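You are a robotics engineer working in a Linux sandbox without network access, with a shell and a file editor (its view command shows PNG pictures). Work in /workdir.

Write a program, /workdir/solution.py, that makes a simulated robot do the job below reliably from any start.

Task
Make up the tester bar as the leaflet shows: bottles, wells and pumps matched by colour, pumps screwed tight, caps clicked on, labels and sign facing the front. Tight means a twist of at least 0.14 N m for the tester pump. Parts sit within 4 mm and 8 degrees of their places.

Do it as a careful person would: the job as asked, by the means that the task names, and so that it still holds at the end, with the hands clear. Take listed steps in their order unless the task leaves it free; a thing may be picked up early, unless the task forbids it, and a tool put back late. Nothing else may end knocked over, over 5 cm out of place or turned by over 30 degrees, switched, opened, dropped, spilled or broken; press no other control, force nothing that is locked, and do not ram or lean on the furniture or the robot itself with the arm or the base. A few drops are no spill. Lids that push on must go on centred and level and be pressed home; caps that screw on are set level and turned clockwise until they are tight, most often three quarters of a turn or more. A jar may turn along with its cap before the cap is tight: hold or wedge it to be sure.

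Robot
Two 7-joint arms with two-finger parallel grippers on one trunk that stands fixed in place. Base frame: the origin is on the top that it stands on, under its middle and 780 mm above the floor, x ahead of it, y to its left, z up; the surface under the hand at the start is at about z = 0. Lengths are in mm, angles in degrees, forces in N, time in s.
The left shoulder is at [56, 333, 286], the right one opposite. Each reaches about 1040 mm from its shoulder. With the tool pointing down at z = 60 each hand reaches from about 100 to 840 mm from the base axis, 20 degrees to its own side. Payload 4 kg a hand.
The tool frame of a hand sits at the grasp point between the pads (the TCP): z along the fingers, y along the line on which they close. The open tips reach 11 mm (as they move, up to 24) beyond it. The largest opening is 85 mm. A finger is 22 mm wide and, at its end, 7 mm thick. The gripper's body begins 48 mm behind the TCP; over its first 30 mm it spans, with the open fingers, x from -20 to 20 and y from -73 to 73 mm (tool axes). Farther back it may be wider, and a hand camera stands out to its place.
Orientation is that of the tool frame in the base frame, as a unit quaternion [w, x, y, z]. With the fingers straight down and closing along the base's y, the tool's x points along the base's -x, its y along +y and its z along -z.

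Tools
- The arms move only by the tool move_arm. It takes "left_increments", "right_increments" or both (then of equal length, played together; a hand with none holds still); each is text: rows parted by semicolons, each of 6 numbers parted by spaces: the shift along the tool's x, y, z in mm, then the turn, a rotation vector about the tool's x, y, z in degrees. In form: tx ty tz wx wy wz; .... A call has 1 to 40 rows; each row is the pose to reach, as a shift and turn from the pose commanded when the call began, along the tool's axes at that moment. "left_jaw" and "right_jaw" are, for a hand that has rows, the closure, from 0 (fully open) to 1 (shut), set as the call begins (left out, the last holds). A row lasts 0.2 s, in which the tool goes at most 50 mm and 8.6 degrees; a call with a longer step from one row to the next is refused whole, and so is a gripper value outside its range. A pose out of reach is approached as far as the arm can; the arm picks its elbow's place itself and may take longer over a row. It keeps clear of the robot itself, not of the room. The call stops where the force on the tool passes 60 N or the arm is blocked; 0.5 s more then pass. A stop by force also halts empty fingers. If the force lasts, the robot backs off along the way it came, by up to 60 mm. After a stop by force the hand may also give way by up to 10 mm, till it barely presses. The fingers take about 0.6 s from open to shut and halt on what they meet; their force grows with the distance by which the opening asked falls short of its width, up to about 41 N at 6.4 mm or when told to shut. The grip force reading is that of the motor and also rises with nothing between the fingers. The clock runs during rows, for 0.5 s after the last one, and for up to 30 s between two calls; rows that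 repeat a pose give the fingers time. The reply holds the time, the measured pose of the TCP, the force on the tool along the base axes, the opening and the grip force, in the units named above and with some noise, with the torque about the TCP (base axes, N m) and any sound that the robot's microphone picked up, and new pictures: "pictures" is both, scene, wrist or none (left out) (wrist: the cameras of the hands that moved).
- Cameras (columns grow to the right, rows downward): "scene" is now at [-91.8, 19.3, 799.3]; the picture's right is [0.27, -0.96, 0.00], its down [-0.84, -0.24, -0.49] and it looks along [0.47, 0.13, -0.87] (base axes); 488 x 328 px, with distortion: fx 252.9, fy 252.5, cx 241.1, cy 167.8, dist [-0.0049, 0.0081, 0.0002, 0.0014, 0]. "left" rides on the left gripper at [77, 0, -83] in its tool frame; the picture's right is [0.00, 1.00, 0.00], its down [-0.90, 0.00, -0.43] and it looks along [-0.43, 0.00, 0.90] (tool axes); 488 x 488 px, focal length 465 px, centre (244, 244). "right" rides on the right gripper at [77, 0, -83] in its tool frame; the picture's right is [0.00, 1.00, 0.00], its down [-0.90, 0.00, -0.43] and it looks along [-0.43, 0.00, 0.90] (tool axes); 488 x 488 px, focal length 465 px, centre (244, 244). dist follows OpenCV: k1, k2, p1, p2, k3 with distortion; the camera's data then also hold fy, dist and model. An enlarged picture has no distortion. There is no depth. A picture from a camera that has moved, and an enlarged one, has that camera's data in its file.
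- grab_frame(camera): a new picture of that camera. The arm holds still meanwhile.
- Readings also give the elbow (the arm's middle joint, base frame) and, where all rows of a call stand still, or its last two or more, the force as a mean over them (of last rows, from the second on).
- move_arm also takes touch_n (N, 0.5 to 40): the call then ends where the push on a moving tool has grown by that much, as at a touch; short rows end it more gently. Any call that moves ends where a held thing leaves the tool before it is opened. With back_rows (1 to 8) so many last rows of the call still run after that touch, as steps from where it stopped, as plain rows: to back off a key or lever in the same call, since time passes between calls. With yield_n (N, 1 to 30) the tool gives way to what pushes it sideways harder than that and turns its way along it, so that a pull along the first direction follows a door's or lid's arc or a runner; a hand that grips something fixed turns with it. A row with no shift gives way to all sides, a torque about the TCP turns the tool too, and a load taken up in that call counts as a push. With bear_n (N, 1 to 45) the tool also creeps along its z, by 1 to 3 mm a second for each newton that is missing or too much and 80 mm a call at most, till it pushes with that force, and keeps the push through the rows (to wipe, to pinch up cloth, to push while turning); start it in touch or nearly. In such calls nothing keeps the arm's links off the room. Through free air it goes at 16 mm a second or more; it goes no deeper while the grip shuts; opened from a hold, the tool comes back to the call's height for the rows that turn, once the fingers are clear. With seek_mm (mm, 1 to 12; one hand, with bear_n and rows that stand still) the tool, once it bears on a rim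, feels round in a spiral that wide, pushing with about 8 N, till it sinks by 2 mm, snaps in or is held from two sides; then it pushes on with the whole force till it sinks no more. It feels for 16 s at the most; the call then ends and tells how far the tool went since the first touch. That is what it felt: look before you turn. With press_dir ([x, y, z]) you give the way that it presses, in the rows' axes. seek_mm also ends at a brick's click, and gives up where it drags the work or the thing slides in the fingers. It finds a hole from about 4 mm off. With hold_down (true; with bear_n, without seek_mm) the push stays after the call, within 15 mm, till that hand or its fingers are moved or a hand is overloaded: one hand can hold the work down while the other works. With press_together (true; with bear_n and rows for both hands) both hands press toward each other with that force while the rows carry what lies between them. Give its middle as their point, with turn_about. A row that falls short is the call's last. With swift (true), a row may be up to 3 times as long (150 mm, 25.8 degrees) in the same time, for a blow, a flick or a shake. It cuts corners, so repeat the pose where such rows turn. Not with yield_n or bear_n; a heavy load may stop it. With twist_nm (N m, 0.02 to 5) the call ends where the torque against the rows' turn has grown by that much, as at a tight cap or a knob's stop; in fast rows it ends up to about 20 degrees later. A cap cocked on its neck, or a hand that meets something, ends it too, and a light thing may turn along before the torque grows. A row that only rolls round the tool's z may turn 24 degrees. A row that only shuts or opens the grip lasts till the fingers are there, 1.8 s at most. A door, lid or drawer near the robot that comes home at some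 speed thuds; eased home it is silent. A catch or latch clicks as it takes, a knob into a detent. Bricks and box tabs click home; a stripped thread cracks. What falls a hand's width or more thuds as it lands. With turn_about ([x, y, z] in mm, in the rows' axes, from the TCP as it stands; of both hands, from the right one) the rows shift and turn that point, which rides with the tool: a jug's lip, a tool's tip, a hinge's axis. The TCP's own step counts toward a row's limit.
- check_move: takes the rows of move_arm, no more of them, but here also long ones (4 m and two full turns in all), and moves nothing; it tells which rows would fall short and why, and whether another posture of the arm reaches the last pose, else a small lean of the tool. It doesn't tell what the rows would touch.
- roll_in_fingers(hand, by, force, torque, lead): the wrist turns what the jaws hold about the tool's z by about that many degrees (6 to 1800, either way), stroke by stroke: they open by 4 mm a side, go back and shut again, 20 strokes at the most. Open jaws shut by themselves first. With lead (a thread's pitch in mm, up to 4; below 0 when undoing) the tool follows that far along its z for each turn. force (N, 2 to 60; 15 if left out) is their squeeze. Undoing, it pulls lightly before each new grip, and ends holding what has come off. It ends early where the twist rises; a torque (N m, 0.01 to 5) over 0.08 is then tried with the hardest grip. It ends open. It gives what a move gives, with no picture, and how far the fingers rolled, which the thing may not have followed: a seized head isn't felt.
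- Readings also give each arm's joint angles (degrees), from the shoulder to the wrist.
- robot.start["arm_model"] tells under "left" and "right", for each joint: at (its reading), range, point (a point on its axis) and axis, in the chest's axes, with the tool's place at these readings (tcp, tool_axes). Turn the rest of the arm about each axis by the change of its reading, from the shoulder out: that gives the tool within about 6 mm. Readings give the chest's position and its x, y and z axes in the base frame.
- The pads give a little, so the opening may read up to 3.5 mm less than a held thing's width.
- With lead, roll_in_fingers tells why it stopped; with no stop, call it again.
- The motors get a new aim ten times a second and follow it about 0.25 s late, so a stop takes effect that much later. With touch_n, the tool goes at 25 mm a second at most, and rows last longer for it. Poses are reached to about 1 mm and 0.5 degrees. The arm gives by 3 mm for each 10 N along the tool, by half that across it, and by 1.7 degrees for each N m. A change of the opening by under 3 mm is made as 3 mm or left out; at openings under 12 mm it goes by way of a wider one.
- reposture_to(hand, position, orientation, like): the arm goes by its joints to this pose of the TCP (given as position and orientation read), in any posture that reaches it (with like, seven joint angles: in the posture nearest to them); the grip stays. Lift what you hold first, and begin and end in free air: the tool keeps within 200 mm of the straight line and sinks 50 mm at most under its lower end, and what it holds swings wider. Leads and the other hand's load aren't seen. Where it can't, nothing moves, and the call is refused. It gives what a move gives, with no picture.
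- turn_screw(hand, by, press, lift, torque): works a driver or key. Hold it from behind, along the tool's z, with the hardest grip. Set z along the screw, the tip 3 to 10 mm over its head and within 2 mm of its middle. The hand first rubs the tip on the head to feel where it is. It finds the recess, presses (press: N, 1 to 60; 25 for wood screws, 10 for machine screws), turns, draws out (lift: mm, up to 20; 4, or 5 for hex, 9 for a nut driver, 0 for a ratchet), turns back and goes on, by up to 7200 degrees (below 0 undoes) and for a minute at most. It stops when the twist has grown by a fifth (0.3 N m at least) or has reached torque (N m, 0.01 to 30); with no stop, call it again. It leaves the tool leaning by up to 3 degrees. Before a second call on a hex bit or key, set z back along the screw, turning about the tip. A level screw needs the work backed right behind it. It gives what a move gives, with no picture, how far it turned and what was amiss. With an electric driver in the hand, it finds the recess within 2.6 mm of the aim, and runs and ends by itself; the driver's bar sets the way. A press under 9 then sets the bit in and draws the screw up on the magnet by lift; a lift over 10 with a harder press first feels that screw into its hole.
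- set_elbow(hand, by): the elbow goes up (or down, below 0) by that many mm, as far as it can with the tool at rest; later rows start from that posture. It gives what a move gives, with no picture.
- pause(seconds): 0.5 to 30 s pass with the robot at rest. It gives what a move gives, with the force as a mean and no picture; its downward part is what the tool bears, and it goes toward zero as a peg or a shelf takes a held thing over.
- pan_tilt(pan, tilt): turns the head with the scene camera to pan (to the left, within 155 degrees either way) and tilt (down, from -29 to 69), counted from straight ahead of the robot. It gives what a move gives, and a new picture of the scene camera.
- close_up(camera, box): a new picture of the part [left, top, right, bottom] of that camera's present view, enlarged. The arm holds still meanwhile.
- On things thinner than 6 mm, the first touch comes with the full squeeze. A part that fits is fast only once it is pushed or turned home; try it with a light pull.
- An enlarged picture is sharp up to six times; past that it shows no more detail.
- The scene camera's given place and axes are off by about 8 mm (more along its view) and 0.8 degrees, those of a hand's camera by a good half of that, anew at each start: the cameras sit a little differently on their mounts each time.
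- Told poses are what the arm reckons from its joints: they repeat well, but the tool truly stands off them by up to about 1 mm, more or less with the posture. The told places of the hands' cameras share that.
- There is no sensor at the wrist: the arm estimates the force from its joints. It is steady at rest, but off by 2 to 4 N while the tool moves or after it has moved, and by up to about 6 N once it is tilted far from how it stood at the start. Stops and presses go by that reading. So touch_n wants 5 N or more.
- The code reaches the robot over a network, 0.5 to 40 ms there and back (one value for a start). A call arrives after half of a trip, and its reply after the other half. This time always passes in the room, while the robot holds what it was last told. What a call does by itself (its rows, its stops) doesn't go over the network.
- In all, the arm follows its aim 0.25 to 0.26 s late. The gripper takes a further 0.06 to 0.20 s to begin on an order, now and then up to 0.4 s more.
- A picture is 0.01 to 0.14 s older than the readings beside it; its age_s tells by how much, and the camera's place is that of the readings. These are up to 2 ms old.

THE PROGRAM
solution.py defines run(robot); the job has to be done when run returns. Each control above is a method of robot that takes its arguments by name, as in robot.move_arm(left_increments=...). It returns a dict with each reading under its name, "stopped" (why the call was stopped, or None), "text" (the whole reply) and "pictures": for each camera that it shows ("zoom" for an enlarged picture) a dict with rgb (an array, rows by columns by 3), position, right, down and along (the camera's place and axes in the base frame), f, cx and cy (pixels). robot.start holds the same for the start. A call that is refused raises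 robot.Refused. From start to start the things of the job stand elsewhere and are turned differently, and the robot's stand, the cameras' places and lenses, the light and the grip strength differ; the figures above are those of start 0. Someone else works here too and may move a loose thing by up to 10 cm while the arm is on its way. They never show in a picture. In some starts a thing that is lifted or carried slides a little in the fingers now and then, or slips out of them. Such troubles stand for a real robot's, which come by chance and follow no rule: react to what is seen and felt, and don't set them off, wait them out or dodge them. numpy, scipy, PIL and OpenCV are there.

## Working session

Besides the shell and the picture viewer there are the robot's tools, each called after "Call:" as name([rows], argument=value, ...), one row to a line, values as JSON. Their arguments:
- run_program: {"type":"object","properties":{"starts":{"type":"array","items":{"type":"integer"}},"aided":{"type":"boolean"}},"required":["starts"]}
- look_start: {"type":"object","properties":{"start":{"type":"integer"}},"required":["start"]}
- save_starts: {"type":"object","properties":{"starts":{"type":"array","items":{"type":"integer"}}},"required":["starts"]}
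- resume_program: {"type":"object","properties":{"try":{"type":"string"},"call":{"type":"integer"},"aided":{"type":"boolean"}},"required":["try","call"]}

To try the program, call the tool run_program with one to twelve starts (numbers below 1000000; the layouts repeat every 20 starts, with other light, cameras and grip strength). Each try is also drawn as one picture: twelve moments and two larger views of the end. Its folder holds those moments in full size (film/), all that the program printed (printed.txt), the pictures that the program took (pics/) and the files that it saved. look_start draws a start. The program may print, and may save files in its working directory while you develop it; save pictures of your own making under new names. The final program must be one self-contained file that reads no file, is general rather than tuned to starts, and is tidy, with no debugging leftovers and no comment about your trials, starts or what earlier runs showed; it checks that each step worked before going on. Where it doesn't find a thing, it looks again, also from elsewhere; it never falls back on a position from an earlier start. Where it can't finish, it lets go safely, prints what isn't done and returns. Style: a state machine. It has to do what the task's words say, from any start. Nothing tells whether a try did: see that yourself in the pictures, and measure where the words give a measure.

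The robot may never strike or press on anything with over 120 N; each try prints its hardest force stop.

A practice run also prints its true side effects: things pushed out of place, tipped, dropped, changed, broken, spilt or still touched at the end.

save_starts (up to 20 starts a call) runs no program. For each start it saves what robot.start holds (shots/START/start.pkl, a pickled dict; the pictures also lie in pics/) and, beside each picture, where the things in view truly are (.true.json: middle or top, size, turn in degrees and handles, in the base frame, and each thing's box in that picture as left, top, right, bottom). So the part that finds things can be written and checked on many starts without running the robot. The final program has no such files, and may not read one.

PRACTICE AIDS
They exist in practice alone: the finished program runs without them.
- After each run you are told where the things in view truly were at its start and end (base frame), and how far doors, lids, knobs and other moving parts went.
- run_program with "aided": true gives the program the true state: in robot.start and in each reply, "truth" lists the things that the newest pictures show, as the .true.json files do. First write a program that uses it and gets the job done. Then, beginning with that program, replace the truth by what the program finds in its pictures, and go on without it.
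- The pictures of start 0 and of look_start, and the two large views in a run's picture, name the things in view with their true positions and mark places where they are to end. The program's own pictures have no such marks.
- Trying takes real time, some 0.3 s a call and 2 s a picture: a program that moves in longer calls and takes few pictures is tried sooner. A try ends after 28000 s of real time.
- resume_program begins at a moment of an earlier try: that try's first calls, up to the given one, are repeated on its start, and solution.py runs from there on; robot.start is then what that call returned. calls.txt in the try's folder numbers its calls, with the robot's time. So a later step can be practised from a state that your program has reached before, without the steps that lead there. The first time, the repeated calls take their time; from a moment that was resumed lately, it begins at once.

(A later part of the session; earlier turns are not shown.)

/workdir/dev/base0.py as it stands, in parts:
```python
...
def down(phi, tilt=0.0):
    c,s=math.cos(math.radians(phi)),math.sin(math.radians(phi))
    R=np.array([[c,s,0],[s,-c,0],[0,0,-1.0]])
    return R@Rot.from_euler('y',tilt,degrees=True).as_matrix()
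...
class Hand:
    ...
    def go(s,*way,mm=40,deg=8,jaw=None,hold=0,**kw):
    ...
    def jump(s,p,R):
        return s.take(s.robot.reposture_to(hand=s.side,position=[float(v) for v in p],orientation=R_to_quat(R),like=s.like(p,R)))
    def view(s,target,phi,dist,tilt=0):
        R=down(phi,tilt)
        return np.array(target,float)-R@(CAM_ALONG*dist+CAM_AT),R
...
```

```bash
cd /workdir; grep -v "^        q" runs/008_start0/printed.txt | cut -c1-200 | head -40
```

```text
start t 57.4 p [260.6 153.6 170. ] F [1.1, -1.4, 1.5] T [0.03, 0.16, 0.11] op 30.0 gf 40.9 phi 60.0 
STOP stopped in row 10 (right hand): the force on the tool changed by as much as was asked; the commanded pose now lies on the row's line, as far along as the tool got
in t 59.9 p [260.  154.1 164.6] F [0.7, -0.4, 1.4] T [-0.08, 0.03, 0.1] op 30.0 gf 40.7 phi 60.0 stopped in row 10 (right hand): the force on the tool changed by as mu
STOP stopped in row 14 (right hand): the force on the tool changed by as much as was asked; the commanded pose now lies on the row's line, as far along as the tool got
in t 63.2 p [260.2 153.  155.8] F [1.0, -0.8, 2.1] T [-0.02, 0.16, 0.15] op 30.0 gf 41.0 phi 60.0 stopped in row 14 (right hand): the force on the tool changed by as mu
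      [('bottle', [24.0, 140.0], [260.0, 152.0], -90.0, 0), ('pump', [46.0, 177.0], [260.0, 152.0], -60.0, 0)]
roll t 107.1 p [259.7 152.6 152.1] F [0.6, -1.3, 0.2] T [0.19, -0.02, 0.12] op 44.5 gf 0.1 phi -63.3 the twist at the wrist rose to the torque asked for
     ['fingers rolled: 518.0', 'strokes: 5']
      [('bottle', [24.0, 140.0], [260.0, 153.0], -91.0, 0), ('pump', [41.0, 172.0], [260.0, 153.0], 119.0, 0)]
roll t 118.9 p [259.8 152.3 152. ] F [0.1, -1.5, -0.6] T [0.18, 0.16, 0.22] op 44.9 gf 0.0 phi -72.8 the twist at the wrist rose to the torque asked for
     ['fingers rolled: 2.0', 'strokes: 2']
      [('bottle', [24.0, 140.0], [260.0, 152.0], -91.0, 0), ('pump', [41.0, 172.0], [260.0, 152.0], 119.0, 0)]
grip t 120.6 p [259.8 152.3 152.1] F [0.1, -1.4, -0.5] T [0.19, 0.15, 0.22] op 30.0 gf 41.0 phi -72.8 
more t 122.2 p [260.  152.3 152.1] F [0.3, -1.5, 0.9] T [0.29, 0.07, 0.11] op 30.0 gf 40.8 phi -74.6 
      [('bottle', [24.0, 140.0], [260.0, 152.0], -93.0, 0), ('pump', [41.0, 172.0], [260.0, 152.0], 117.0, 0)]
more t 123.7 p [260.  152.5 152.1] F [-0.4, -1.2, 0.4] T [0.24, -0.02, 0.51] op 30.0 gf 40.3 phi -75.5 
more t 125.3 p [260.  152.6 152.1] F [0.9, -2.3, 1.1] T [0.2, 0.16, 0.54] op 30.0 gf 40.7 phi -77.7 
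more t 126.8 p [260.  152.5 152. ] F [0.8, -1.5, 0.5] T [0.25, 0.02, 0.62] op 30.0 gf 40.5 phi -79.9 
      [('bottle', [24.0, 140.0], [260.0, 152.0], -94.0, 0), ('pump', [41.0, 172.0], [260.0, 152.0], 116.0, 0)]
more t 128.4 p [259.9 152.8 152. ] F [1.2, -2.2, 1.0] T [0.34, 0.02, 0.59] op 29.6 gf 40.9 phi -82.0 
more t 129.9 p [259.9 152.9 152. ] F [1.2, -0.5, -0.2] T [0.09, 0.09, 0.4] op 29.6 gf 40.2 phi -84.2 
more t 131.4 p [260.  152.6 152.1] F [0.1, 0.3, -0.1] T [-0.05, -0.21, 0.39] op 29.6 gf 40.6 phi -86.0 
      [('bottle', [24.0, 140.0], [260.0, 152.0], -94.0, 0), ('pump', [41.0, 172.0], [260.0, 152.0], 116.0, 0)]
more t 133.0 p [260.  152.7 152.1] F [0.5, -0.6, 0.0] T [0.16, -0.1, 0.52] op 29.6 gf 40.8 phi -87.9 
more t 134.5 p [260.  152.9 152.1] F [-0.4, -0.9, 0.0] T [0.23, -0.12, 0.55] op 29.2 gf 41.0 phi -90.0 
more t 136.1 p [260.  153.  152.1] F [-0.6, -1.3, 0.7] T [0.26, -0.23, 0.7] op 29.6 gf 40.7 phi -91.5 
      [('bottle', [24.0, 140.0], [260.0, 152.0], -94.0, 0), ('pump', [41.0, 172.0], [260.0, 152.0], 116.0, 0)]
more t 137.6 p [260.1 152.7 152.1] F [1.7, -1.1, 0.5] T [0.21, 0.18, 0.69] op 29.6 gf 40.4 phi -93.4 
more t 139.2 p [260.  152.8 152. ] F [0.5, -0.6, 0.5] T [0.02, -0.18, 0.75] op 29.6 gf 40.8 phi -95.5 
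more t 140.7 p [260.2 153.1 152. ] F [1.7, -2.1, 0.4] T [0.29, -0.04, 0.68] op 30.0 gf 40.2 phi -97.9 
      [('bottle', [24.0, 140.0], [260.0, 152.0], -94.0, 0), ('pump', [41.0, 172.0], [260.0, 152.0], 116.0, 0)]
more t 142.3 p [260.1 152.6 152. ] F [0.6, -1.9, 0.3] T [0.17, 0.06, 0.67] op 30.0 gf 40.6 phi -99.8 
more t 143.8 p [260.  152.8 152. ] F [0.8, -1.5, 0.7] T [0.17, 0.06, 0.64] op 30.0 gf 40.7 phi -101.9 
more t 145.3 p [260.2 153.  152. ] F [0.4, -1.5, 1.3] T [0.25, -0.02, 0.53] op 30.0 gf 40.4 phi -103.6 
      [('bottle', [24.0, 140.0], [260.0, 152.0], -94.0, 0), ('pump', [41.0, 172.0], [260.0, 152.0], 116.0, 0)]
more t 146.9 p [260.3 153.  151.9] F [2.1, -1.5, 0.5] T [0.36, 0.13, 0.39] op 30.0 gf 40.9 phi -105.9 
more t 148.4 p [260.3 152.9 151.9] F [0.5, -1.4, 0.5] T [0.2, -0.21, 0.52] op 29.6 gf 40.8 phi -108.2 
more t 150.0 p [260.3 152.9 151.9] F [1.4, -1.6, 0.9] T [0.18, -0.16, 0.3] op 29.6 gf 40.9 phi -110.2 
      [('bottle', [24.0, 140.0], [260.0, 152.0], -94.0, 0), ('pump', [41.0, 172.0], [260.0, 152.0], 116.0, 0)]
more t 151.5 p [260.  152.9 151.9] F [0.9, -2.3, 0.2] T [0.27, 0.1, 0.52] op 29.6 gf 41.2 phi -111.9 
```

```bash
cd /workdir; cat > dev/ex6.py <<'EOF'
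def run(robot):
    L=Hand(robot,'left'); Rr=Hand(robot,'right')
    P=[t['centre'] for t in robot.start['truth'] if t['name']=='tester pump']
    off=np.array([max(p[0] for p in P)-440,max(p[1] for p in P)+171,0.])
    log={}
    def snap(H,tag):
        r=robot.grab_frame(camera=H.side); log[tag]=(H.side,r['pictures'][H.side],r['truth'],H.p,H.R)
    def shot(H,tag,t,phi,d,tilt=0):
        p,R=H.view(np.array(t)+off,phi,d,tilt)
        if H.p[2]<330: H.go(([H.p[0],H.p[1],330],None))
        H.jump([p[0],p[1],max(p[2],330)],R)
        r=H.go((p,R),hold=2)
        if np.linalg.norm(H.p-p)>2: print(tag,'short',H.p-p,H.q)
        snap(H,tag)
    L.go((L.p+[0,0,380-L.p[2]],None)); Rr.go((Rr.p+[0,0,380-Rr.p[2]],None)); Rr.jump([300,-300,380],down(90))
    shot(L,'Lbar0',[260,270,40],0,420,20)
    shot(L,'Lbar1',[260,270,40],90,360,0)
    shot(L,'Lbar2',[260,153,50],49,200,0)
    L.go((L.view(np.array([260,153,50])+off,-41,200)),(L.view(np.array([260,153,50])+off,-131,200)),hold=2); snap(L,'Lbar3')
    shot(L,'Lbot0',[350,560,60],90,400,25)
    shot(L,'Lbot1',[350,560,60],160,330,0)
    shot(L,'Lbot2',[370,560,60],0,330,0)
    shot(L,'Lpump',[405,-171,110],-90,260,10)
    shot(L,'Lcap',[250,-168,20],-90,240,0)
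    L.go(([250,100,330],None)); L.jump([200,650,380],down(150))
    shot(Rr,'Rbar0',[260,232,40],100,340,0)
    shot(Rr,'Rbar2',[260,153,50],157,200,0)
    Rr.go((Rr.view(np.array([260,153,50])+off,67,200)),(Rr.view(np.array([260,153,50])+off,-23,200)),hold=2); snap(Rr,'Rbar3')
    shot(Rr,'Rall',[320,-205,40],90,400,25)
    shot(Rr,'Rcap0',[250,-205,20],90,260,0)
    shot(Rr,'Rcap1',[250,-205,20],-20,260,0)
    shot(Rr,'Rpump',[405,-205,110],150,260,0)
    pickle.dump((off,log),open('survey.pkl','wb'))
EOF
cat dev/base0.py dev/ex6.py > solution.py
```

```text
(no output)
```

Call:
run_program(starts=[3,4,5,7,8,11,13,14], aided=true)

```text
start 3: the program crashed; ended at 61 s after 33 calls; force stops 0; side effects: none; picture: runs/009_start3/film.png
truly, at the start (base frame, mm): tester bottle middle [335.0, 615.0, 66.0], turned -82.0 degrees; tester bottle middle [413.0, 610.0, 66.0], turned -104.0 degrees; tester bottle middle [340.0, 525.0, 66.0], turned -70.0 degrees; tester bottle middle [403.0, 537.0, 66.0], turned 176.0 degrees; tester sign middle [245.0, 575.0, 29.0], turned -90.0 degrees; tester pump middle [440.0, -171.0, 79.0], turned -90.0 degrees; dust cap middle [209.0, -158.0, 21.0], turned 36.0 degrees; tester pump middle [370.0, -171.0, 79.0], turned -90.0 degrees; dust cap middle [217.0, -240.0, 25.0], turned 180.0 degrees; tester pump middle [440.0, -241.0, 79.0], turned -90.0 degrees; dust cap middle [281.0, -151.0, 21.0], turned 61.0 degrees; tester pump middle [370.0, -241.0, 79.0], turned -90.0 degrees; dust cap middle [281.0, -240.0, 25.0], turned 180.0 degrees; lab beaker middle [395.0, 725.0, 48.0], turned -180.0 degrees; flip lid middle [655.0, -107.0, 270.0], turned to -0.0 degrees (shut 0.0, open 165.0); conditioner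 bottle middle [588.0, 145.0, 161.0], turned -95.0 degrees
truly, at the end (base frame, mm): tester bottle middle [335.0, 615.0, 66.0], turned -82.0 degrees; tester bottle middle [413.0, 610.0, 66.0], turned -104.0 degrees; tester sign middle [245.0, 575.0, 29.0], turned -90.0 degrees; tester pump middle [440.0, -171.0, 79.0], turned -90.0 degrees; dust cap middle [209.0, -158.0, 21.0], turned 36.0 degrees; tester pump middle [370.0, -171.0, 79.0], turned -90.0 degrees; dust cap middle [217.0, -240.0, 25.0], turned 180.0 degrees; tester pump middle [440.0, -241.0, 79.0], turned -90.0 degrees; dust cap middle [281.0, -151.0, 21.0], turned 61.0 degrees; tester pump middle [370.0, -241.0, 79.0], turned -90.0 degrees; dust cap middle [281.0, -240.0, 25.0], turned 180.0 degrees; flip lid middle [655.0, -181.0, 270.0], turned to -0.0 degrees (shut 0.0, open 165.0); flip lid middle [655.0, -107.0, 270.0], turned to -0.0 degrees (shut 0.0, open 165.0); price checker switch middle [610.0, -338.0, 210.0], slid to 0.0 (shut 0.0, open 14.0); shampoo bottle middle [655.0, -181.0, 160.0], turned -88.0 degrees; flip lid middle [655.0, -9.0, 265.0], turned to -0.0 degrees (shut 0.0, open 165.0)
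truly, parts that move: flip lid turns from 0 (shut) to 165 (open) degrees: -0 at the start, -0 to -0 on the way, -0 at the end; flip lid turns from 0 (shut) to 165 (open) degrees: -0 at the start, -0 to -0 on the way, -0 at the end; flip lid turns from 0 (shut) to 165 (open) degrees: -0 at the start, -0 to -0 on the way, -0 at the end; price checker switch slides from 0 (shut) to 14 (open) mm: 0 at the start, 0 to 0 on the way, 0 at the end; flip lid turns from 0 (shut) to 165 (open) degrees: -0 at the start, -0 to -0 on the way, -0 at the end
Traceback (most recent call last):
  File "solution.py", line 80, in run
    shot(L,'Lcap',[250,-168,20],-90,240,0)
    ~~~~^^^^^^^^^^^^^^^^^^^^^^^^^^^^^^^^^^
  File "solution.py", line 67, in shot
    H.jump([p[0],p[1],max(p[2],330)],R)
    ~~~~~~^^^^^^^^^^^^^^^^^^^^^^^^^^^^^
  File "solution.py", line 51, in jump
    return s.take(s.robot.reposture_to(hand=s.side,position=[float(v) for v in p],orientation=R_to_quat(R),like=s.like(p,R)))
                  ~~~~~~~~~~~~~~~~~~~~^^^^^^^^^^^^^^^^^^^^^^^^^^^^^^^^^^^^^^^^^^^^^^^^^^^^^^^^^^^^^^^^^^^^^^^^^^^^^^^^^^^^^^
Refused: it found no way there; nothing moved

start 4: the program crashed; ended at 61 s after 33 calls; force stops 0; side effects: none; picture: runs/009_start4/film.png
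truly, at the start (base frame, mm): tester bottle middle [335.0, 615.0, 66.0], turned -82.0 degrees; tester bottle middle [421.0, 603.0, 66.0], turned -177.0 degrees; tester bottle middle [348.0, 541.0, 66.0], turned -29.0 degrees; tester bottle middle [415.0, 522.0, 66.0], turned -96.0 degrees; tester sign middle [245.0, 575.0, 29.0], turned -90.0 degrees; tester pump middle [440.0, -171.0, 79.0], turned -90.0 degrees; dust cap middle [217.0, -168.0, 25.0], turned 180.0 degrees; tester pump middle [370.0, -171.0, 79.0], turned -90.0 degrees; dust cap middle [200.0, -248.0, 21.0], turned -78.0 degrees; tester pump middle [440.0, -241.0, 79.0], turned -90.0 degrees; dust cap middle [280.0, -181.0, 21.0], turned 101.0 degrees; tester pump middle [370.0, -241.0, 79.0], turned -90.0 degrees; dust cap middle [281.0, -240.0, 25.0], turned 180.0 degrees; flip lid middle [655.0, 65.0, 265.0], turned to -0.0 degrees (shut 0.0, open 165.0); conditioner bottle middle [593.0, 148.0, 161.0], turned -89.0 degrees; flip lid middle [655.0, -107.0, 270.0], turned to -0.0 degrees (shut 0.0, open 165.0)
truly, at the end (base frame, mm): tester bottle middle [335.0, 615.0, 66.0], turned -82.0 degrees; tester bottle middle [421.0, 603.0, 66.0], turned -177.0 degrees; tester bottle middle [348.0, 541.0, 66.0], turned -29.0 degrees; tester sign middle [245.0, 575.0, 29.0], turned -90.0 degrees; tester pump middle [440.0, -171.0, 79.0], turned -90.0 degrees; dust cap middle [217.0, -168.0, 25.0], turned 180.0 degrees; tester pump middle [370.0, -171.0, 79.0], turned -90.0 degrees; dust cap middle [200.0, -248.0, 21.0], turned -78.0 degrees; tester pump middle [440.0, -241.0, 79.0], turned -90.0 degrees; dust cap middle [280.0, -181.0, 21.0], turned 101.0 degrees; tester pump middle [370.0,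 -241.0, 79.0], turned -90.0 degrees; dust cap middle [281.0, -240.0, 25.0], turned 180.0 degrees; flip lid middle [655.0, -181.0, 270.0], turned to -0.0 degrees (shut 0.0, open 165.0); flip lid middle [655.0, -107.0, 270.0], turned to -0.0 degrees (shut 0.0, open 165.0); price checker switch middle [610.0, -338.0, 210.0], slid to 0.0 (shut 0.0, open 14.0); shampoo bottle middle [655.0, -181.0, 160.0], turned -88.0 degrees
truly, parts that move: flip lid turns from 0 (shut) to 165 (open) degrees: -0 at the start, -0 to -0 on the way, -0 at the end; flip lid turns from 0 (shut) to 165 (open) degrees: -0 at the start, -0 to -0 on the way, -0 at the end; price checker switch slides from 0 (shut) to 14 (open) mm: 0 at the start, 0 to 0 on the way, 0 at the end; flip lid turns from 0 (shut) to 165 (open) degrees: -0 at the start, -0 to -0 on the way, -0 at the end; flip lid turns from 0 (shut) to 165 (open) degrees: -0 at the start, -0 to -0 on the way, -0 at the end
Traceback (most recent call last):
  File "solution.py", line 80, in run
    shot(L,'Lcap',[250,-168,20],-90,240,0)
    ~~~~^^^^^^^^^^^^^^^^^^^^^^^^^^^^^^^^^^
  File "solution.py", line 67, in shot
    H.jump([p[0],p[1],max(p[2],330)],R)
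    ~~~~~~^^^^^^^^^^^^^^^^^^^^^^^^^^^^^
  File "solution.py", line 51, in jump
    return s.take(s.robot.reposture_to(hand=s.side,position=[float(v) for v in p],orientation=R_to_quat(R),like=s.like(p,R)))
                  ~~~~~~~~~~~~~~~~~~~~^^^^^^^^^^^^^^^^^^^^^^^^^^^^^^^^^^^^^^^^^^^^^^^^^^^^^^^^^^^^^^^^^^^^^^^^^^^^^^^^^^^^^^
Refused: it found no way there; nothing moved

start 5: the program crashed; ended at 64 s after 33 calls; force stops 0; side effects: none; picture: runs/009_start5/film.png
truly, at the start (base frame, mm): tester bottle middle [421.0, 620.0, 66.0], turned 74.0 degrees; tester bottle middle [340.0, 525.0, 66.0], turned -70.0 degrees; tester bottle middle [421.0, 542.0, 66.0], turned 139.0 degrees; tester sign middle [245.0, 575.0, 29.0], turned -90.0 degrees; tester pump middle [440.0, -171.0, 79.0], turned -90.0 degrees; dust cap middle [206.0, -168.0, 21.0], turned 16.0 degrees; tester pump middle [370.0, -171.0, 79.0], turned -90.0 degrees; dust cap middle [217.0, -240.0, 25.0], turned 180.0 degrees; tester pump middle [440.0, -241.0, 79.0], turned -90.0 degrees; dust cap middle [281.0, -168.0, 25.0], turned 180.0 degrees; tester pump middle [370.0, -241.0, 79.0], turned -90.0 degrees; dust cap middle [281.0, -240.0, 25.0], turned 180.0 degrees; conditioner bottle middle [577.0, 507.0, 161.0], turned -90.0 degrees; conditioner bottle middle [592.0, 424.0, 161.0], turned -84.0 degrees; conditioner bottle middle [578.0, 329.0, 161.0], turned -82.0 degrees; conditioner bottle middle [578.0, 587.0, 161.0], turned -92.0 degrees
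truly, at the end (base frame, mm): tester bottle middle [353.0, 633.0, 66.0], turned -117.0 degrees; tester bottle middle [421.0, 620.0, 66.0], turned 74.0 degrees; tester bottle middle [340.0, 525.0, 66.0], turned -70.0 degrees; tester bottle middle [421.0, 542.0, 66.0], turned 139.0 degrees; tester sign middle [245.0, 575.0, 29.0], turned -90.0 degrees; tester pump middle [440.0, -171.0, 79.0], turned -90.0 degrees; dust cap middle [206.0, -168.0, 21.0], turned 16.0 degrees; tester pump middle [370.0, -171.0, 79.0], turned -90.0 degrees; dust cap middle [217.0, -240.0, 25.0], turned 180.0 degrees; tester pump middle [440.0, -241.0, 79.0], turned -90.0 degrees; dust cap middle [281.0, -168.0, 25.0], turned 180.0 degrees; tester pump middle [370.0, -241.0, 79.0], turned -90.0 degrees; dust cap middle [281.0, -240.0, 25.0], turned 180.0 degrees; flip lid middle [655.0, -181.0, 270.0], turned to -0.0 degrees (shut 0.0, open 165.0); flip lid middle [655.0, -107.0, 270.0], turned to -0.0 degrees (shut 0.0, open 165.0); price checker switch middle [610.0, -338.0, 210.0], slid to 0.0 (shut 0.0, open 14.0)
truly, parts that move: flip lid turns from 0 (shut) to 165 (open) degrees: -0 at the start, -0 to -0 on the way, -0 at the end; price checker switch slides from 0 (shut) to 14 (open) mm: 0 at the start, 0 to 0 on the way, 0 at the end; flip lid turns from 0 (shut) to 165 (open) degrees: -0 at the start, -0 to -0 on the way, -0 at the end; flip lid turns from 0 (shut) to 165 (open) degrees: -0 at the start, -0 to -0 on the way, -0 at the end
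Traceback (most recent call last):
  File "solution.py", line 80, in run
    shot(L,'Lcap',[250,-168,20],-90,240,0)
    ~~~~^^^^^^^^^^^^^^^^^^^^^^^^^^^^^^^^^^
  File "solution.py", line 67, in shot
    H.jump([p[0],p[1],max(p[2],330)],R)
    ~~~~~~^^^^^^^^^^^^^^^^^^^^^^^^^^^^^
  File "solution.py", line 51, in jump
    return s.take(s.robot.reposture_to(hand=s.side,position=[float(v) for v in p],orientation=R_to_quat(R),like=s.like(p,R)))
                  ~~~~~~~~~~~~~~~~~~~~^^^^^^^^^^^^^^^^^^^^^^^^^^^^^^^^^^^^^^^^^^^^^^^^^^^^^^^^^^^^^^^^^^^^^^^^^^^^^^^^^^^^^^
Refused: it found no way there; nothing moved

start 7: the program crashed; ended at 67 s after 33 calls; force stops 0; side effects: none; picture: runs/009_start7/film.png
truly, at the start (base frame, mm): tester bottle middle [347.0, 596.0, 66.0], turned 29.0 degrees; tester bottle middle [413.0, 610.0, 66.0], turned -104.0 degrees; tester bottle middle [340.0, 525.0, 66.0], turned -70.0 degrees; tester bottle middle [415.0, 522.0, 66.0], turned -96.0 degrees; tester pump middle [440.0, -171.0, 79.0], turned -90.0 degrees; dust cap middle [233.0, -161.0, 21.0], turned 178.0 degrees; tester pump middle [370.0, -171.0, 79.0], turned -90.0 degrees; dust cap middle [225.0, -230.0, 21.0], turned -99.0 degrees; tester pump middle [440.0, -241.0, 79.0], turned -90.0 degrees; dust cap middle [281.0, -168.0, 25.0], turned 180.0 degrees; tester pump middle [370.0, -241.0, 79.0], turned -90.0 degrees; dust cap middle [281.0, -240.0, 25.0], turned 180.0 degrees; flip lid middle [655.0, 65.0, 265.0], turned to -0.0 degrees (shut 0.0, open 165.0); leaflet middle [416.0, 266.0, 133.0], turned -91.0 degrees; conditioner bottle middle [590.0, 154.0, 161.0], turned -87.0 degrees; conditioner bottle middle [575.0, 333.0, 161.0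], turned -92.0 degrees
truly, at the end (base frame, mm): tester bottle middle [347.0, 596.0, 66.0], turned 29.0 degrees; tester bottle middle [413.0, 610.0, 66.0], turned -104.0 degrees; tester sign middle [245.0, 575.0, 29.0], turned -90.0 degrees; tester pump middle [440.0, -171.0, 79.0], turned -90.0 degrees; dust cap middle [233.0, -161.0, 21.0], turned 178.0 degrees; tester pump middle [370.0, -171.0, 79.0], turned -90.0 degrees; dust cap middle [225.0, -230.0, 21.0], turned -99.0 degrees; tester pump middle [440.0, -241.0, 79.0], turned -90.0 degrees; dust cap middle [281.0, -168.0, 25.0], turned 180.0 degrees; tester pump middle [370.0, -241.0, 79.0], turned -90.0 degrees; dust cap middle [281.0, -240.0, 25.0], turned 180.0 degrees; flip lid middle [655.0, -181.0, 270.0], turned to -0.0 degrees (shut 0.0, open 165.0); flip lid middle [655.0, -107.0, 270.0], turned to -0.0 degrees (shut 0.0, open 165.0); price checker switch middle [610.0, -338.0, 210.0], slid to 0.0 (shut 0.0, open 14.0); shampoo bottle middle [655.0, -181.0, 160.0], turned -88.0 degrees; flip lid middle [655.0, -9.0, 265.0], turned to -0.0 degrees (shut 0.0, open 165.0)
truly, parts that move: flip lid turns from 0 (shut) to 165 (open) degrees: -0 at the start, -0 to -0 on the way, -0 at the end; flip lid turns from 0 (shut) to 165 (open) degrees: -0 at the start, -0 to -0 on the way, -0 at the end; flip lid turns from 0 (shut) to 165 (open) degrees: -0 at the start, -0 to -0 on the way, -0 at the end; price checker switch slides from 0 (shut) to 14 (open) mm: 0 at the start, 0 to 0 on the way, 0 at the end; flip lid turns from 0 (shut) to 165 (open) degrees: -0 at the start, -0 to -0 on the way, -0 at the end; flip lid turns from 0 (shut) to 165 (open) degrees: -0 at the start, -0 to -0 on the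 way, -0 at the end
Traceback (most recent call last):
  File "solution.py", line 80, in run
    shot(L,'Lcap',[250,-168,20],-90,240,0)
    ~~~~^^^^^^^^^^^^^^^^^^^^^^^^^^^^^^^^^^
  File "solution.py", line 67, in shot
    H.jump([p[0],p[1],max(p[2],330)],R)
    ~~~~~~^^^^^^^^^^^^^^^^^^^^^^^^^^^^^
  File "solution.py", line 51, in jump
    return s.take(s.robot.reposture_to(hand=s.side,position=[float(v) for v in p],orientation=R_to_quat(R),like=s.like(p,R)))
                  ~~~~~~~~~~~~~~~~~~~~^^^^^^^^^^^^^^^^^^^^^^^^^^^^^^^^^^^^^^^^^^^^^^^^^^^^^^^^^^^^^^^^^^^^^^^^^^^^^^^^^^^^^^
Refused: it found no way there; nothing moved

start 8: the program crashed; ended at 55 s after 29 calls; force stops 0; side effects: none; picture: runs/009_start8/film.png
truly, at the start (base frame, mm): tester bottle middle [272.0, 605.0, 66.0], turned -171.0 degrees; tester bottle middle [381.0, 607.0, 66.0], turned 21.0 degrees; tester bottle middle [290.0, 525.0, 66.0], turned -70.0 degrees; tester bottle middle [365.0, 522.0, 66.0], turned -96.0 degrees; tester sign middle [195.0, 575.0, 29.0], turned -90.0 degrees; tester pump middle [390.0, -171.0, 79.0], turned -90.0 degrees; dust cap middle [167.0, -168.0, 25.0], turned 180.0 degrees; tester pump middle [320.0, -171.0, 79.0], turned -90.0 degrees; dust cap middle [167.0, -240.0, 25.0], turned 180.0 degrees; tester pump middle [390.0, -241.0, 79.0], turned -90.0 degrees; dust cap middle [231.0, -168.0, 25.0], turned 180.0 degrees; tester pump middle [320.0, -241.0, 79.0], turned -90.0 degrees; dust cap middle [246.0, -247.0, 21.0], turned -148.0 degrees; flip lid middle [605.0, 65.0, 265.0], turned to -0.0 degrees (shut 0.0, open 165.0); flip lid middle [605.0, -107.0, 270.0], turned to -0.0 degrees (shut 0.0, open 165.0); conditioner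 bottle middle [530.0, 142.0, 161.0], turned -90.0 degrees
truly, at the end (base frame, mm): tester bottle middle [272.0, 605.0, 66.0], turned -171.0 degrees; tester bottle middle [381.0, 607.0, 66.0], turned 21.0 degrees; tester bottle middle [290.0, 525.0, 66.0], turned -70.0 degrees; tester bottle middle [365.0, 522.0, 66.0], turned -96.0 degrees; tester sign middle [195.0, 575.0, 29.0], turned -90.0 degrees; tester pump middle [390.0, -171.0, 79.0], turned -90.0 degrees; dust cap middle [167.0, -168.0, 25.0], turned 180.0 degrees; tester pump middle [320.0, -171.0, 79.0], turned -90.0 degrees; dust cap middle [167.0, -240.0, 25.0], turned 180.0 degrees; tester pump middle [390.0, -241.0, 79.0], turned -90.0 degrees; dust cap middle [231.0, -168.0, 25.0], turned 180.0 degrees; tester pump middle [320.0, -241.0, 79.0], turned -90.0 degrees; dust cap middle [246.0, -247.0, 21.0], turned -148.0 degrees; conditioner bottle middle [531.0, 584.0, 161.0], turned -94.0 degrees; conditioner bottle middle [537.0, 492.0, 161.0], turned -95.0 degrees; conditioner bottle middle [539.0, 412.0, 161.0], turned -92.0 degrees
truly, parts that move: flip lid turns from 0 (shut) to 165 (open) degrees: -0 at the start, -0 to -0 on the way, -0 at the end; flip lid turns from 0 (shut) to 165 (open) degrees: -0 at the start, -0 to -0 on the way, -0 at the end; flip lid turns from 0 (shut) to 165 (open) degrees: -0 at the start, -0 to -0 on the way, -0 at the end; price checker switch slides from 0 (shut) to 14 (open) mm: 0 at the start, 0 to 0 on the way, 0 at the end; flip lid turns from 0 (shut) to 165 (open) degrees: -0 at the start, -0 to -0 on the way, -0 at the end
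Traceback (most recent call last):
  File "solution.py", line 79, in run
    shot(L,'Lpump',[405,-171,110],-90,260,10)
    ~~~~^^^^^^^^^^^^^^^^^^^^^^^^^^^^^^^^^^^^^
  File "solution.py", line 67, in shot
    H.jump([p[0],p[1],max(p[2],330)],R)
    ~~~~~~^^^^^^^^^^^^^^^^^^^^^^^^^^^^^
  File "solution.py", line 51, in jump
    return s.take(s.robot.reposture_to(hand=s.side,position=[float(v) for v in p],orientation=R_to_quat(R),like=s.like(p,R)))
                  ~~~~~~~~~~~~~~~~~~~~^^^^^^^^^^^^^^^^^^^^^^^^^^^^^^^^^^^^^^^^^^^^^^^^^^^^^^^^^^^^^^^^^^^^^^^^^^^^^^^^^^^^^^
Refused: it found no way there; nothing moved

start 11: the program crashed; ended at 63 s after 33 calls; force stops 0; side effects: none; picture: runs/009_start11/film.png
truly, at the start (base frame, mm): tester bottle middle [335.0, 615.0, 66.0], turned -82.0 degrees; tester bottle middle [413.0, 610.0, 66.0], turned -104.0 degrees; tester bottle middle [340.0, 511.0, 66.0], turned 6.0 degrees; tester bottle middle [415.0, 522.0, 66.0], turned -96.0 degrees; tester sign middle [245.0, 575.0, 29.0], turned -90.0 degrees; tester pump middle [440.0, -171.0, 79.0], turned -90.0 degrees; dust cap middle [218.0, -153.0, 21.0], turned 142.0 degrees; tester pump middle [370.0, -171.0, 79.0], turned -90.0 degrees; dust cap middle [233.0, -233.0, 21.0], turned -127.0 degrees; tester pump middle [440.0, -241.0, 79.0], turned -90.0 degrees; dust cap middle [282.0, -157.0, 21.0], turned -90.0 degrees; tester pump middle [370.0, -241.0, 79.0], turned -90.0 degrees; dust cap middle [292.0, -245.0, 21.0], turned 97.0 degrees; conditioner bottle middle [589.0, 498.0, 161.0], turned -91.0 degrees; conditioner bottle middle [577.0, 581.0, 161.0], turned -90.0 degrees; conditioner bottle middle [577.0, 409.0, 161.0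], turned -90.0 degrees
truly, at the end (base frame, mm): tester bottle middle [335.0, 615.0, 66.0], turned -82.0 degrees; tester bottle middle [413.0, 610.0, 66.0], turned -104.0 degrees; tester sign middle [245.0, 575.0, 29.0], turned -90.0 degrees; tester pump middle [440.0, -171.0, 79.0], turned -90.0 degrees; dust cap middle [218.0, -153.0, 21.0], turned 142.0 degrees; tester pump middle [370.0, -171.0, 79.0], turned -90.0 degrees; dust cap middle [233.0, -233.0, 21.0], turned -127.0 degrees; tester pump middle [440.0, -241.0, 79.0], turned -90.0 degrees; dust cap middle [282.0, -157.0, 21.0], turned -90.0 degrees; tester pump middle [370.0, -241.0, 79.0], turned -90.0 degrees; dust cap middle [292.0, -245.0, 21.0], turned 97.0 degrees; flip lid middle [655.0, -181.0, 270.0], turned to -0.0 degrees (shut 0.0, open 165.0); flip lid middle [655.0, -107.0, 270.0], turned to -0.0 degrees (shut 0.0, open 165.0); price checker switch middle [610.0, -338.0, 210.0], slid to 0.0 (shut 0.0, open 14.0); shampoo bottle middle [655.0, -181.0, 160.0], turned -88.0 degrees; flip lid middle [655.0, -9.0, 265.0], turned to -0.0 degrees (shut 0.0, open 165.0)
truly, parts that move: price checker switch slides from 0 (shut) to 14 (open) mm: 0 at the start, 0 to 0 on the way, 0 at the end; flip lid turns from 0 (shut) to 165 (open) degrees: -0 at the start, -0 to -0 on the way, -0 at the end; flip lid turns from 0 (shut) to 165 (open) degrees: -0 at the start, -0 to -0 on the way, -0 at the end; flip lid turns from 0 (shut) to 165 (open) degrees: -0 at the start, -0 to -0 on the way, -0 at the end
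Traceback (most recent call last):
  File "solution.py", line 80, in run
    shot(L,'Lcap',[250,-168,20],-90,240,0)
    ~~~~^^^^^^^^^^^^^^^^^^^^^^^^^^^^^^^^^^
  File "solution.py", line 67, in shot
    H.jump([p[0],p[1],max(p[2],330)],R)
    ~~~~~~^^^^^^^^^^^^^^^^^^^^^^^^^^^^^
  File "solution.py", line 51, in jump
    return s.take(s.robot.reposture_to(hand=s.side,position=[float(v) for v in p],orientation=R_to_quat(R),like=s.like(p,R)))
                  ~~~~~~~~~~~~~~~~~~~~^^^^^^^^^^^^^^^^^^^^^^^^^^^^^^^^^^^^^^^^^^^^^^^^^^^^^^^^^^^^^^^^^^^^^^^^^^^^^^^^^^^^^^
Refused: it found no way there; nothing moved

start 13: the program crashed; ended at 61 s after 33 calls; force stops 0; side effects: none; picture: runs/009_start13/film.png
truly, at the start (base frame, mm): tester bottle middle [335.0, 615.0, 66.0], turned -82.0 degrees; tester bottle middle [413.0, 610.0, 66.0], turned -104.0 degrees; tester bottle middle [340.0, 525.0, 66.0], turned -70.0 degrees; tester bottle middle [415.0, 522.0, 66.0], turned -96.0 degrees; tester sign middle [245.0, 575.0, 29.0], turned -90.0 degrees; tester pump middle [440.0, -171.0, 79.0], turned -90.0 degrees; dust cap middle [223.0, -188.0, 21.0], turned -102.0 degrees; tester pump middle [370.0, -171.0, 79.0], turned -90.0 degrees; dust cap middle [205.0, -246.0, 21.0], turned -60.0 degrees; tester pump middle [440.0, -241.0, 79.0], turned -90.0 degrees; dust cap middle [289.0, -181.0, 21.0], turned -131.0 degrees; tester pump middle [370.0, -241.0, 79.0], turned -90.0 degrees; dust cap middle [281.0, -240.0, 25.0], turned 180.0 degrees; flip lid middle [655.0, 65.0, 265.0], turned to -0.0 degrees (shut 0.0, open 165.0); lab beaker middle [395.0, 725.0, 48.0], turned 180.0 degrees; flip lid middle [655.0, -107.0, 270.0], turned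 to -0.0 degrees (shut 0.0, open 165.0)
truly, at the end (base frame, mm): tester bottle middle [335.0, 615.0, 66.0], turned -82.0 degrees; tester bottle middle [413.0, 610.0, 66.0], turned -104.0 degrees; tester sign middle [245.0, 575.0, 29.0], turned -90.0 degrees; tester pump middle [440.0, -171.0, 79.0], turned -90.0 degrees; dust cap middle [223.0, -188.0, 21.0], turned -102.0 degrees; tester pump middle [370.0, -171.0, 79.0], turned -90.0 degrees; dust cap middle [205.0, -246.0, 21.0], turned -60.0 degrees; tester pump middle [440.0, -241.0, 79.0], turned -90.0 degrees; dust cap middle [289.0, -181.0, 21.0], turned -131.0 degrees; tester pump middle [370.0, -241.0, 79.0], turned -90.0 degrees; dust cap middle [281.0, -240.0, 25.0], turned 180.0 degrees; flip lid middle [655.0, -181.0, 270.0], turned to -0.0 degrees (shut 0.0, open 165.0); flip lid middle [655.0, -107.0, 270.0], turned to -0.0 degrees (shut 0.0, open 165.0); shampoo bottle middle [655.0, -181.0, 160.0], turned -88.0 degrees; flip lid middle [655.0, -9.0, 265.0], turned to -0.0 degrees (shut 0.0, open 165.0); shampoo bottle middle [655.0, -107.0, 160.0], turned -92.0 degrees
truly, parts that move: flip lid turns from 0 (shut) to 165 (open) degrees: -0 at the start, -0 to -0 on the way, -0 at the end; flip lid turns from 0 (shut) to 165 (open) degrees: -0 at the start, -0 to -0 on the way, -0 at the end; flip lid turns from 0 (shut) to 165 (open) degrees: -0 at the start, -0 to -0 on the way, -0 at the end; flip lid turns from 0 (shut) to 165 (open) degrees: -0 at the start, -0 to -0 on the way, -0 at the end; flip lid turns from 0 (shut) to 165 (open) degrees: -0 at the start, -0 to -0 on the way, -0 at the end
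Traceback (most recent call last):
  File "solution.py", line 80, in run
    shot(L,'Lcap',[250,-168,20],-90,240,0)
    ~~~~^^^^^^^^^^^^^^^^^^^^^^^^^^^^^^^^^^
  File "solution.py", line 67, in shot
    H.jump([p[0],p[1],max(p[2],330)],R)
    ~~~~~~^^^^^^^^^^^^^^^^^^^^^^^^^^^^^
  File "solution.py", line 51, in jump
    return s.take(s.robot.reposture_to(hand=s.side,position=[float(v) for v in p],orientation=R_to_quat(R),like=s.like(p,R)))
                  ~~~~~~~~~~~~~~~~~~~~^^^^^^^^^^^^^^^^^^^^^^^^^^^^^^^^^^^^^^^^^^^^^^^^^^^^^^^^^^^^^^^^^^^^^^^^^^^^^^^^^^^^^^
Refused: it found no way there; nothing moved

start 14: the program crashed; ended at 61 s after 29 calls; force stops 0; side effects: none; picture: runs/009_start14/film.png
truly, at the start (base frame, mm): tester bottle middle [273.0, 574.0, 66.0], turned -61.0 degrees; tester bottle middle [363.0, 560.0, 66.0], turned -104.0 degrees; tester bottle middle [290.0, 475.0, 66.0], turned -70.0 degrees; tester bottle middle [365.0, 472.0, 66.0], turned -96.0 degrees; tester sign middle [195.0, 525.0, 29.0], turned -90.0 degrees; tester pump middle [390.0, -221.0, 79.0], turned -90.0 degrees; dust cap middle [167.0, -218.0, 25.0], turned 180.0 degrees; tester pump middle [320.0, -221.0, 79.0], turned -90.0 degrees; dust cap middle [167.0, -290.0, 25.0], turned 180.0 degrees; tester pump middle [390.0, -291.0, 79.0], turned -90.0 degrees; dust cap middle [231.0, -218.0, 25.0], turned 180.0 degrees; tester pump middle [320.0, -291.0, 79.0], turned -90.0 degrees; dust cap middle [221.0, -278.0, 21.0], turned -89.0 degrees; conditioner bottle middle [527.0, 285.0, 161.0], turned -90.0 degrees; conditioner bottle middle [523.0, 362.0, 161.0], turned -90.0 degrees; conditioner bottle middle [541.0, 203.0, 161.0], turned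 -89.0 degrees
truly, at the end (base frame, mm): tester bottle middle [273.0, 574.0, 66.0], turned -61.0 degrees; tester bottle middle [363.0, 560.0, 66.0], turned -104.0 degrees; tester bottle middle [290.0, 475.0, 66.0], turned -70.0 degrees; tester bottle middle [365.0, 472.0, 66.0], turned -96.0 degrees; tester sign middle [195.0, 525.0, 29.0], turned -90.0 degrees; tester pump middle [390.0, -221.0, 79.0], turned -90.0 degrees; dust cap middle [167.0, -218.0, 25.0], turned 180.0 degrees; tester pump middle [320.0, -221.0, 79.0], turned -90.0 degrees; dust cap middle [167.0, -290.0, 25.0], turned 180.0 degrees; tester pump middle [390.0, -291.0, 79.0], turned -90.0 degrees; dust cap middle [231.0, -218.0, 25.0], turned 180.0 degrees; tester pump middle [320.0, -291.0, 79.0], turned -90.0 degrees; dust cap middle [221.0, -278.0, 21.0], turned -89.0 degrees; conditioner bottle middle [527.0, 531.0, 161.0], turned -90.0 degrees; conditioner bottle middle [542.0, 447.0, 161.0], turned -87.0 degrees; conditioner bottle middle [523.0, 362.0, 161.0], turned -90.0 degrees
truly, parts that move: flip lid turns from 0 (shut) to 165 (open) degrees: -0 at the start, -0 to -0 on the way, -0 at the end; price checker switch slides from 0 (shut) to 14 (open) mm: 0 at the start, 0 to 0 on the way, 0 at the end
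Traceback (most recent call last):
  File "solution.py", line 79, in run
    shot(L,'Lpump',[405,-171,110],-90,260,10)
    ~~~~^^^^^^^^^^^^^^^^^^^^^^^^^^^^^^^^^^^^^
  File "solution.py", line 67, in shot
    H.jump([p[0],p[1],max(p[2],330)],R)
    ~~~~~~^^^^^^^^^^^^^^^^^^^^^^^^^^^^^
  File "solution.py", line 51, in jump
    return s.take(s.robot.reposture_to(hand=s.side,position=[float(v) for v in p],orientation=R_to_quat(R),like=s.like(p,R)))
                  ~~~~~~~~~~~~~~~~~~~~^^^^^^^^^^^^^^^^^^^^^^^^^^^^^^^^^^^^^^^^^^^^^^^^^^^^^^^^^^^^^^^^^^^^^^^^^^^^^^^^^^^^^^
Refused: it found no way there; nothing moved
```

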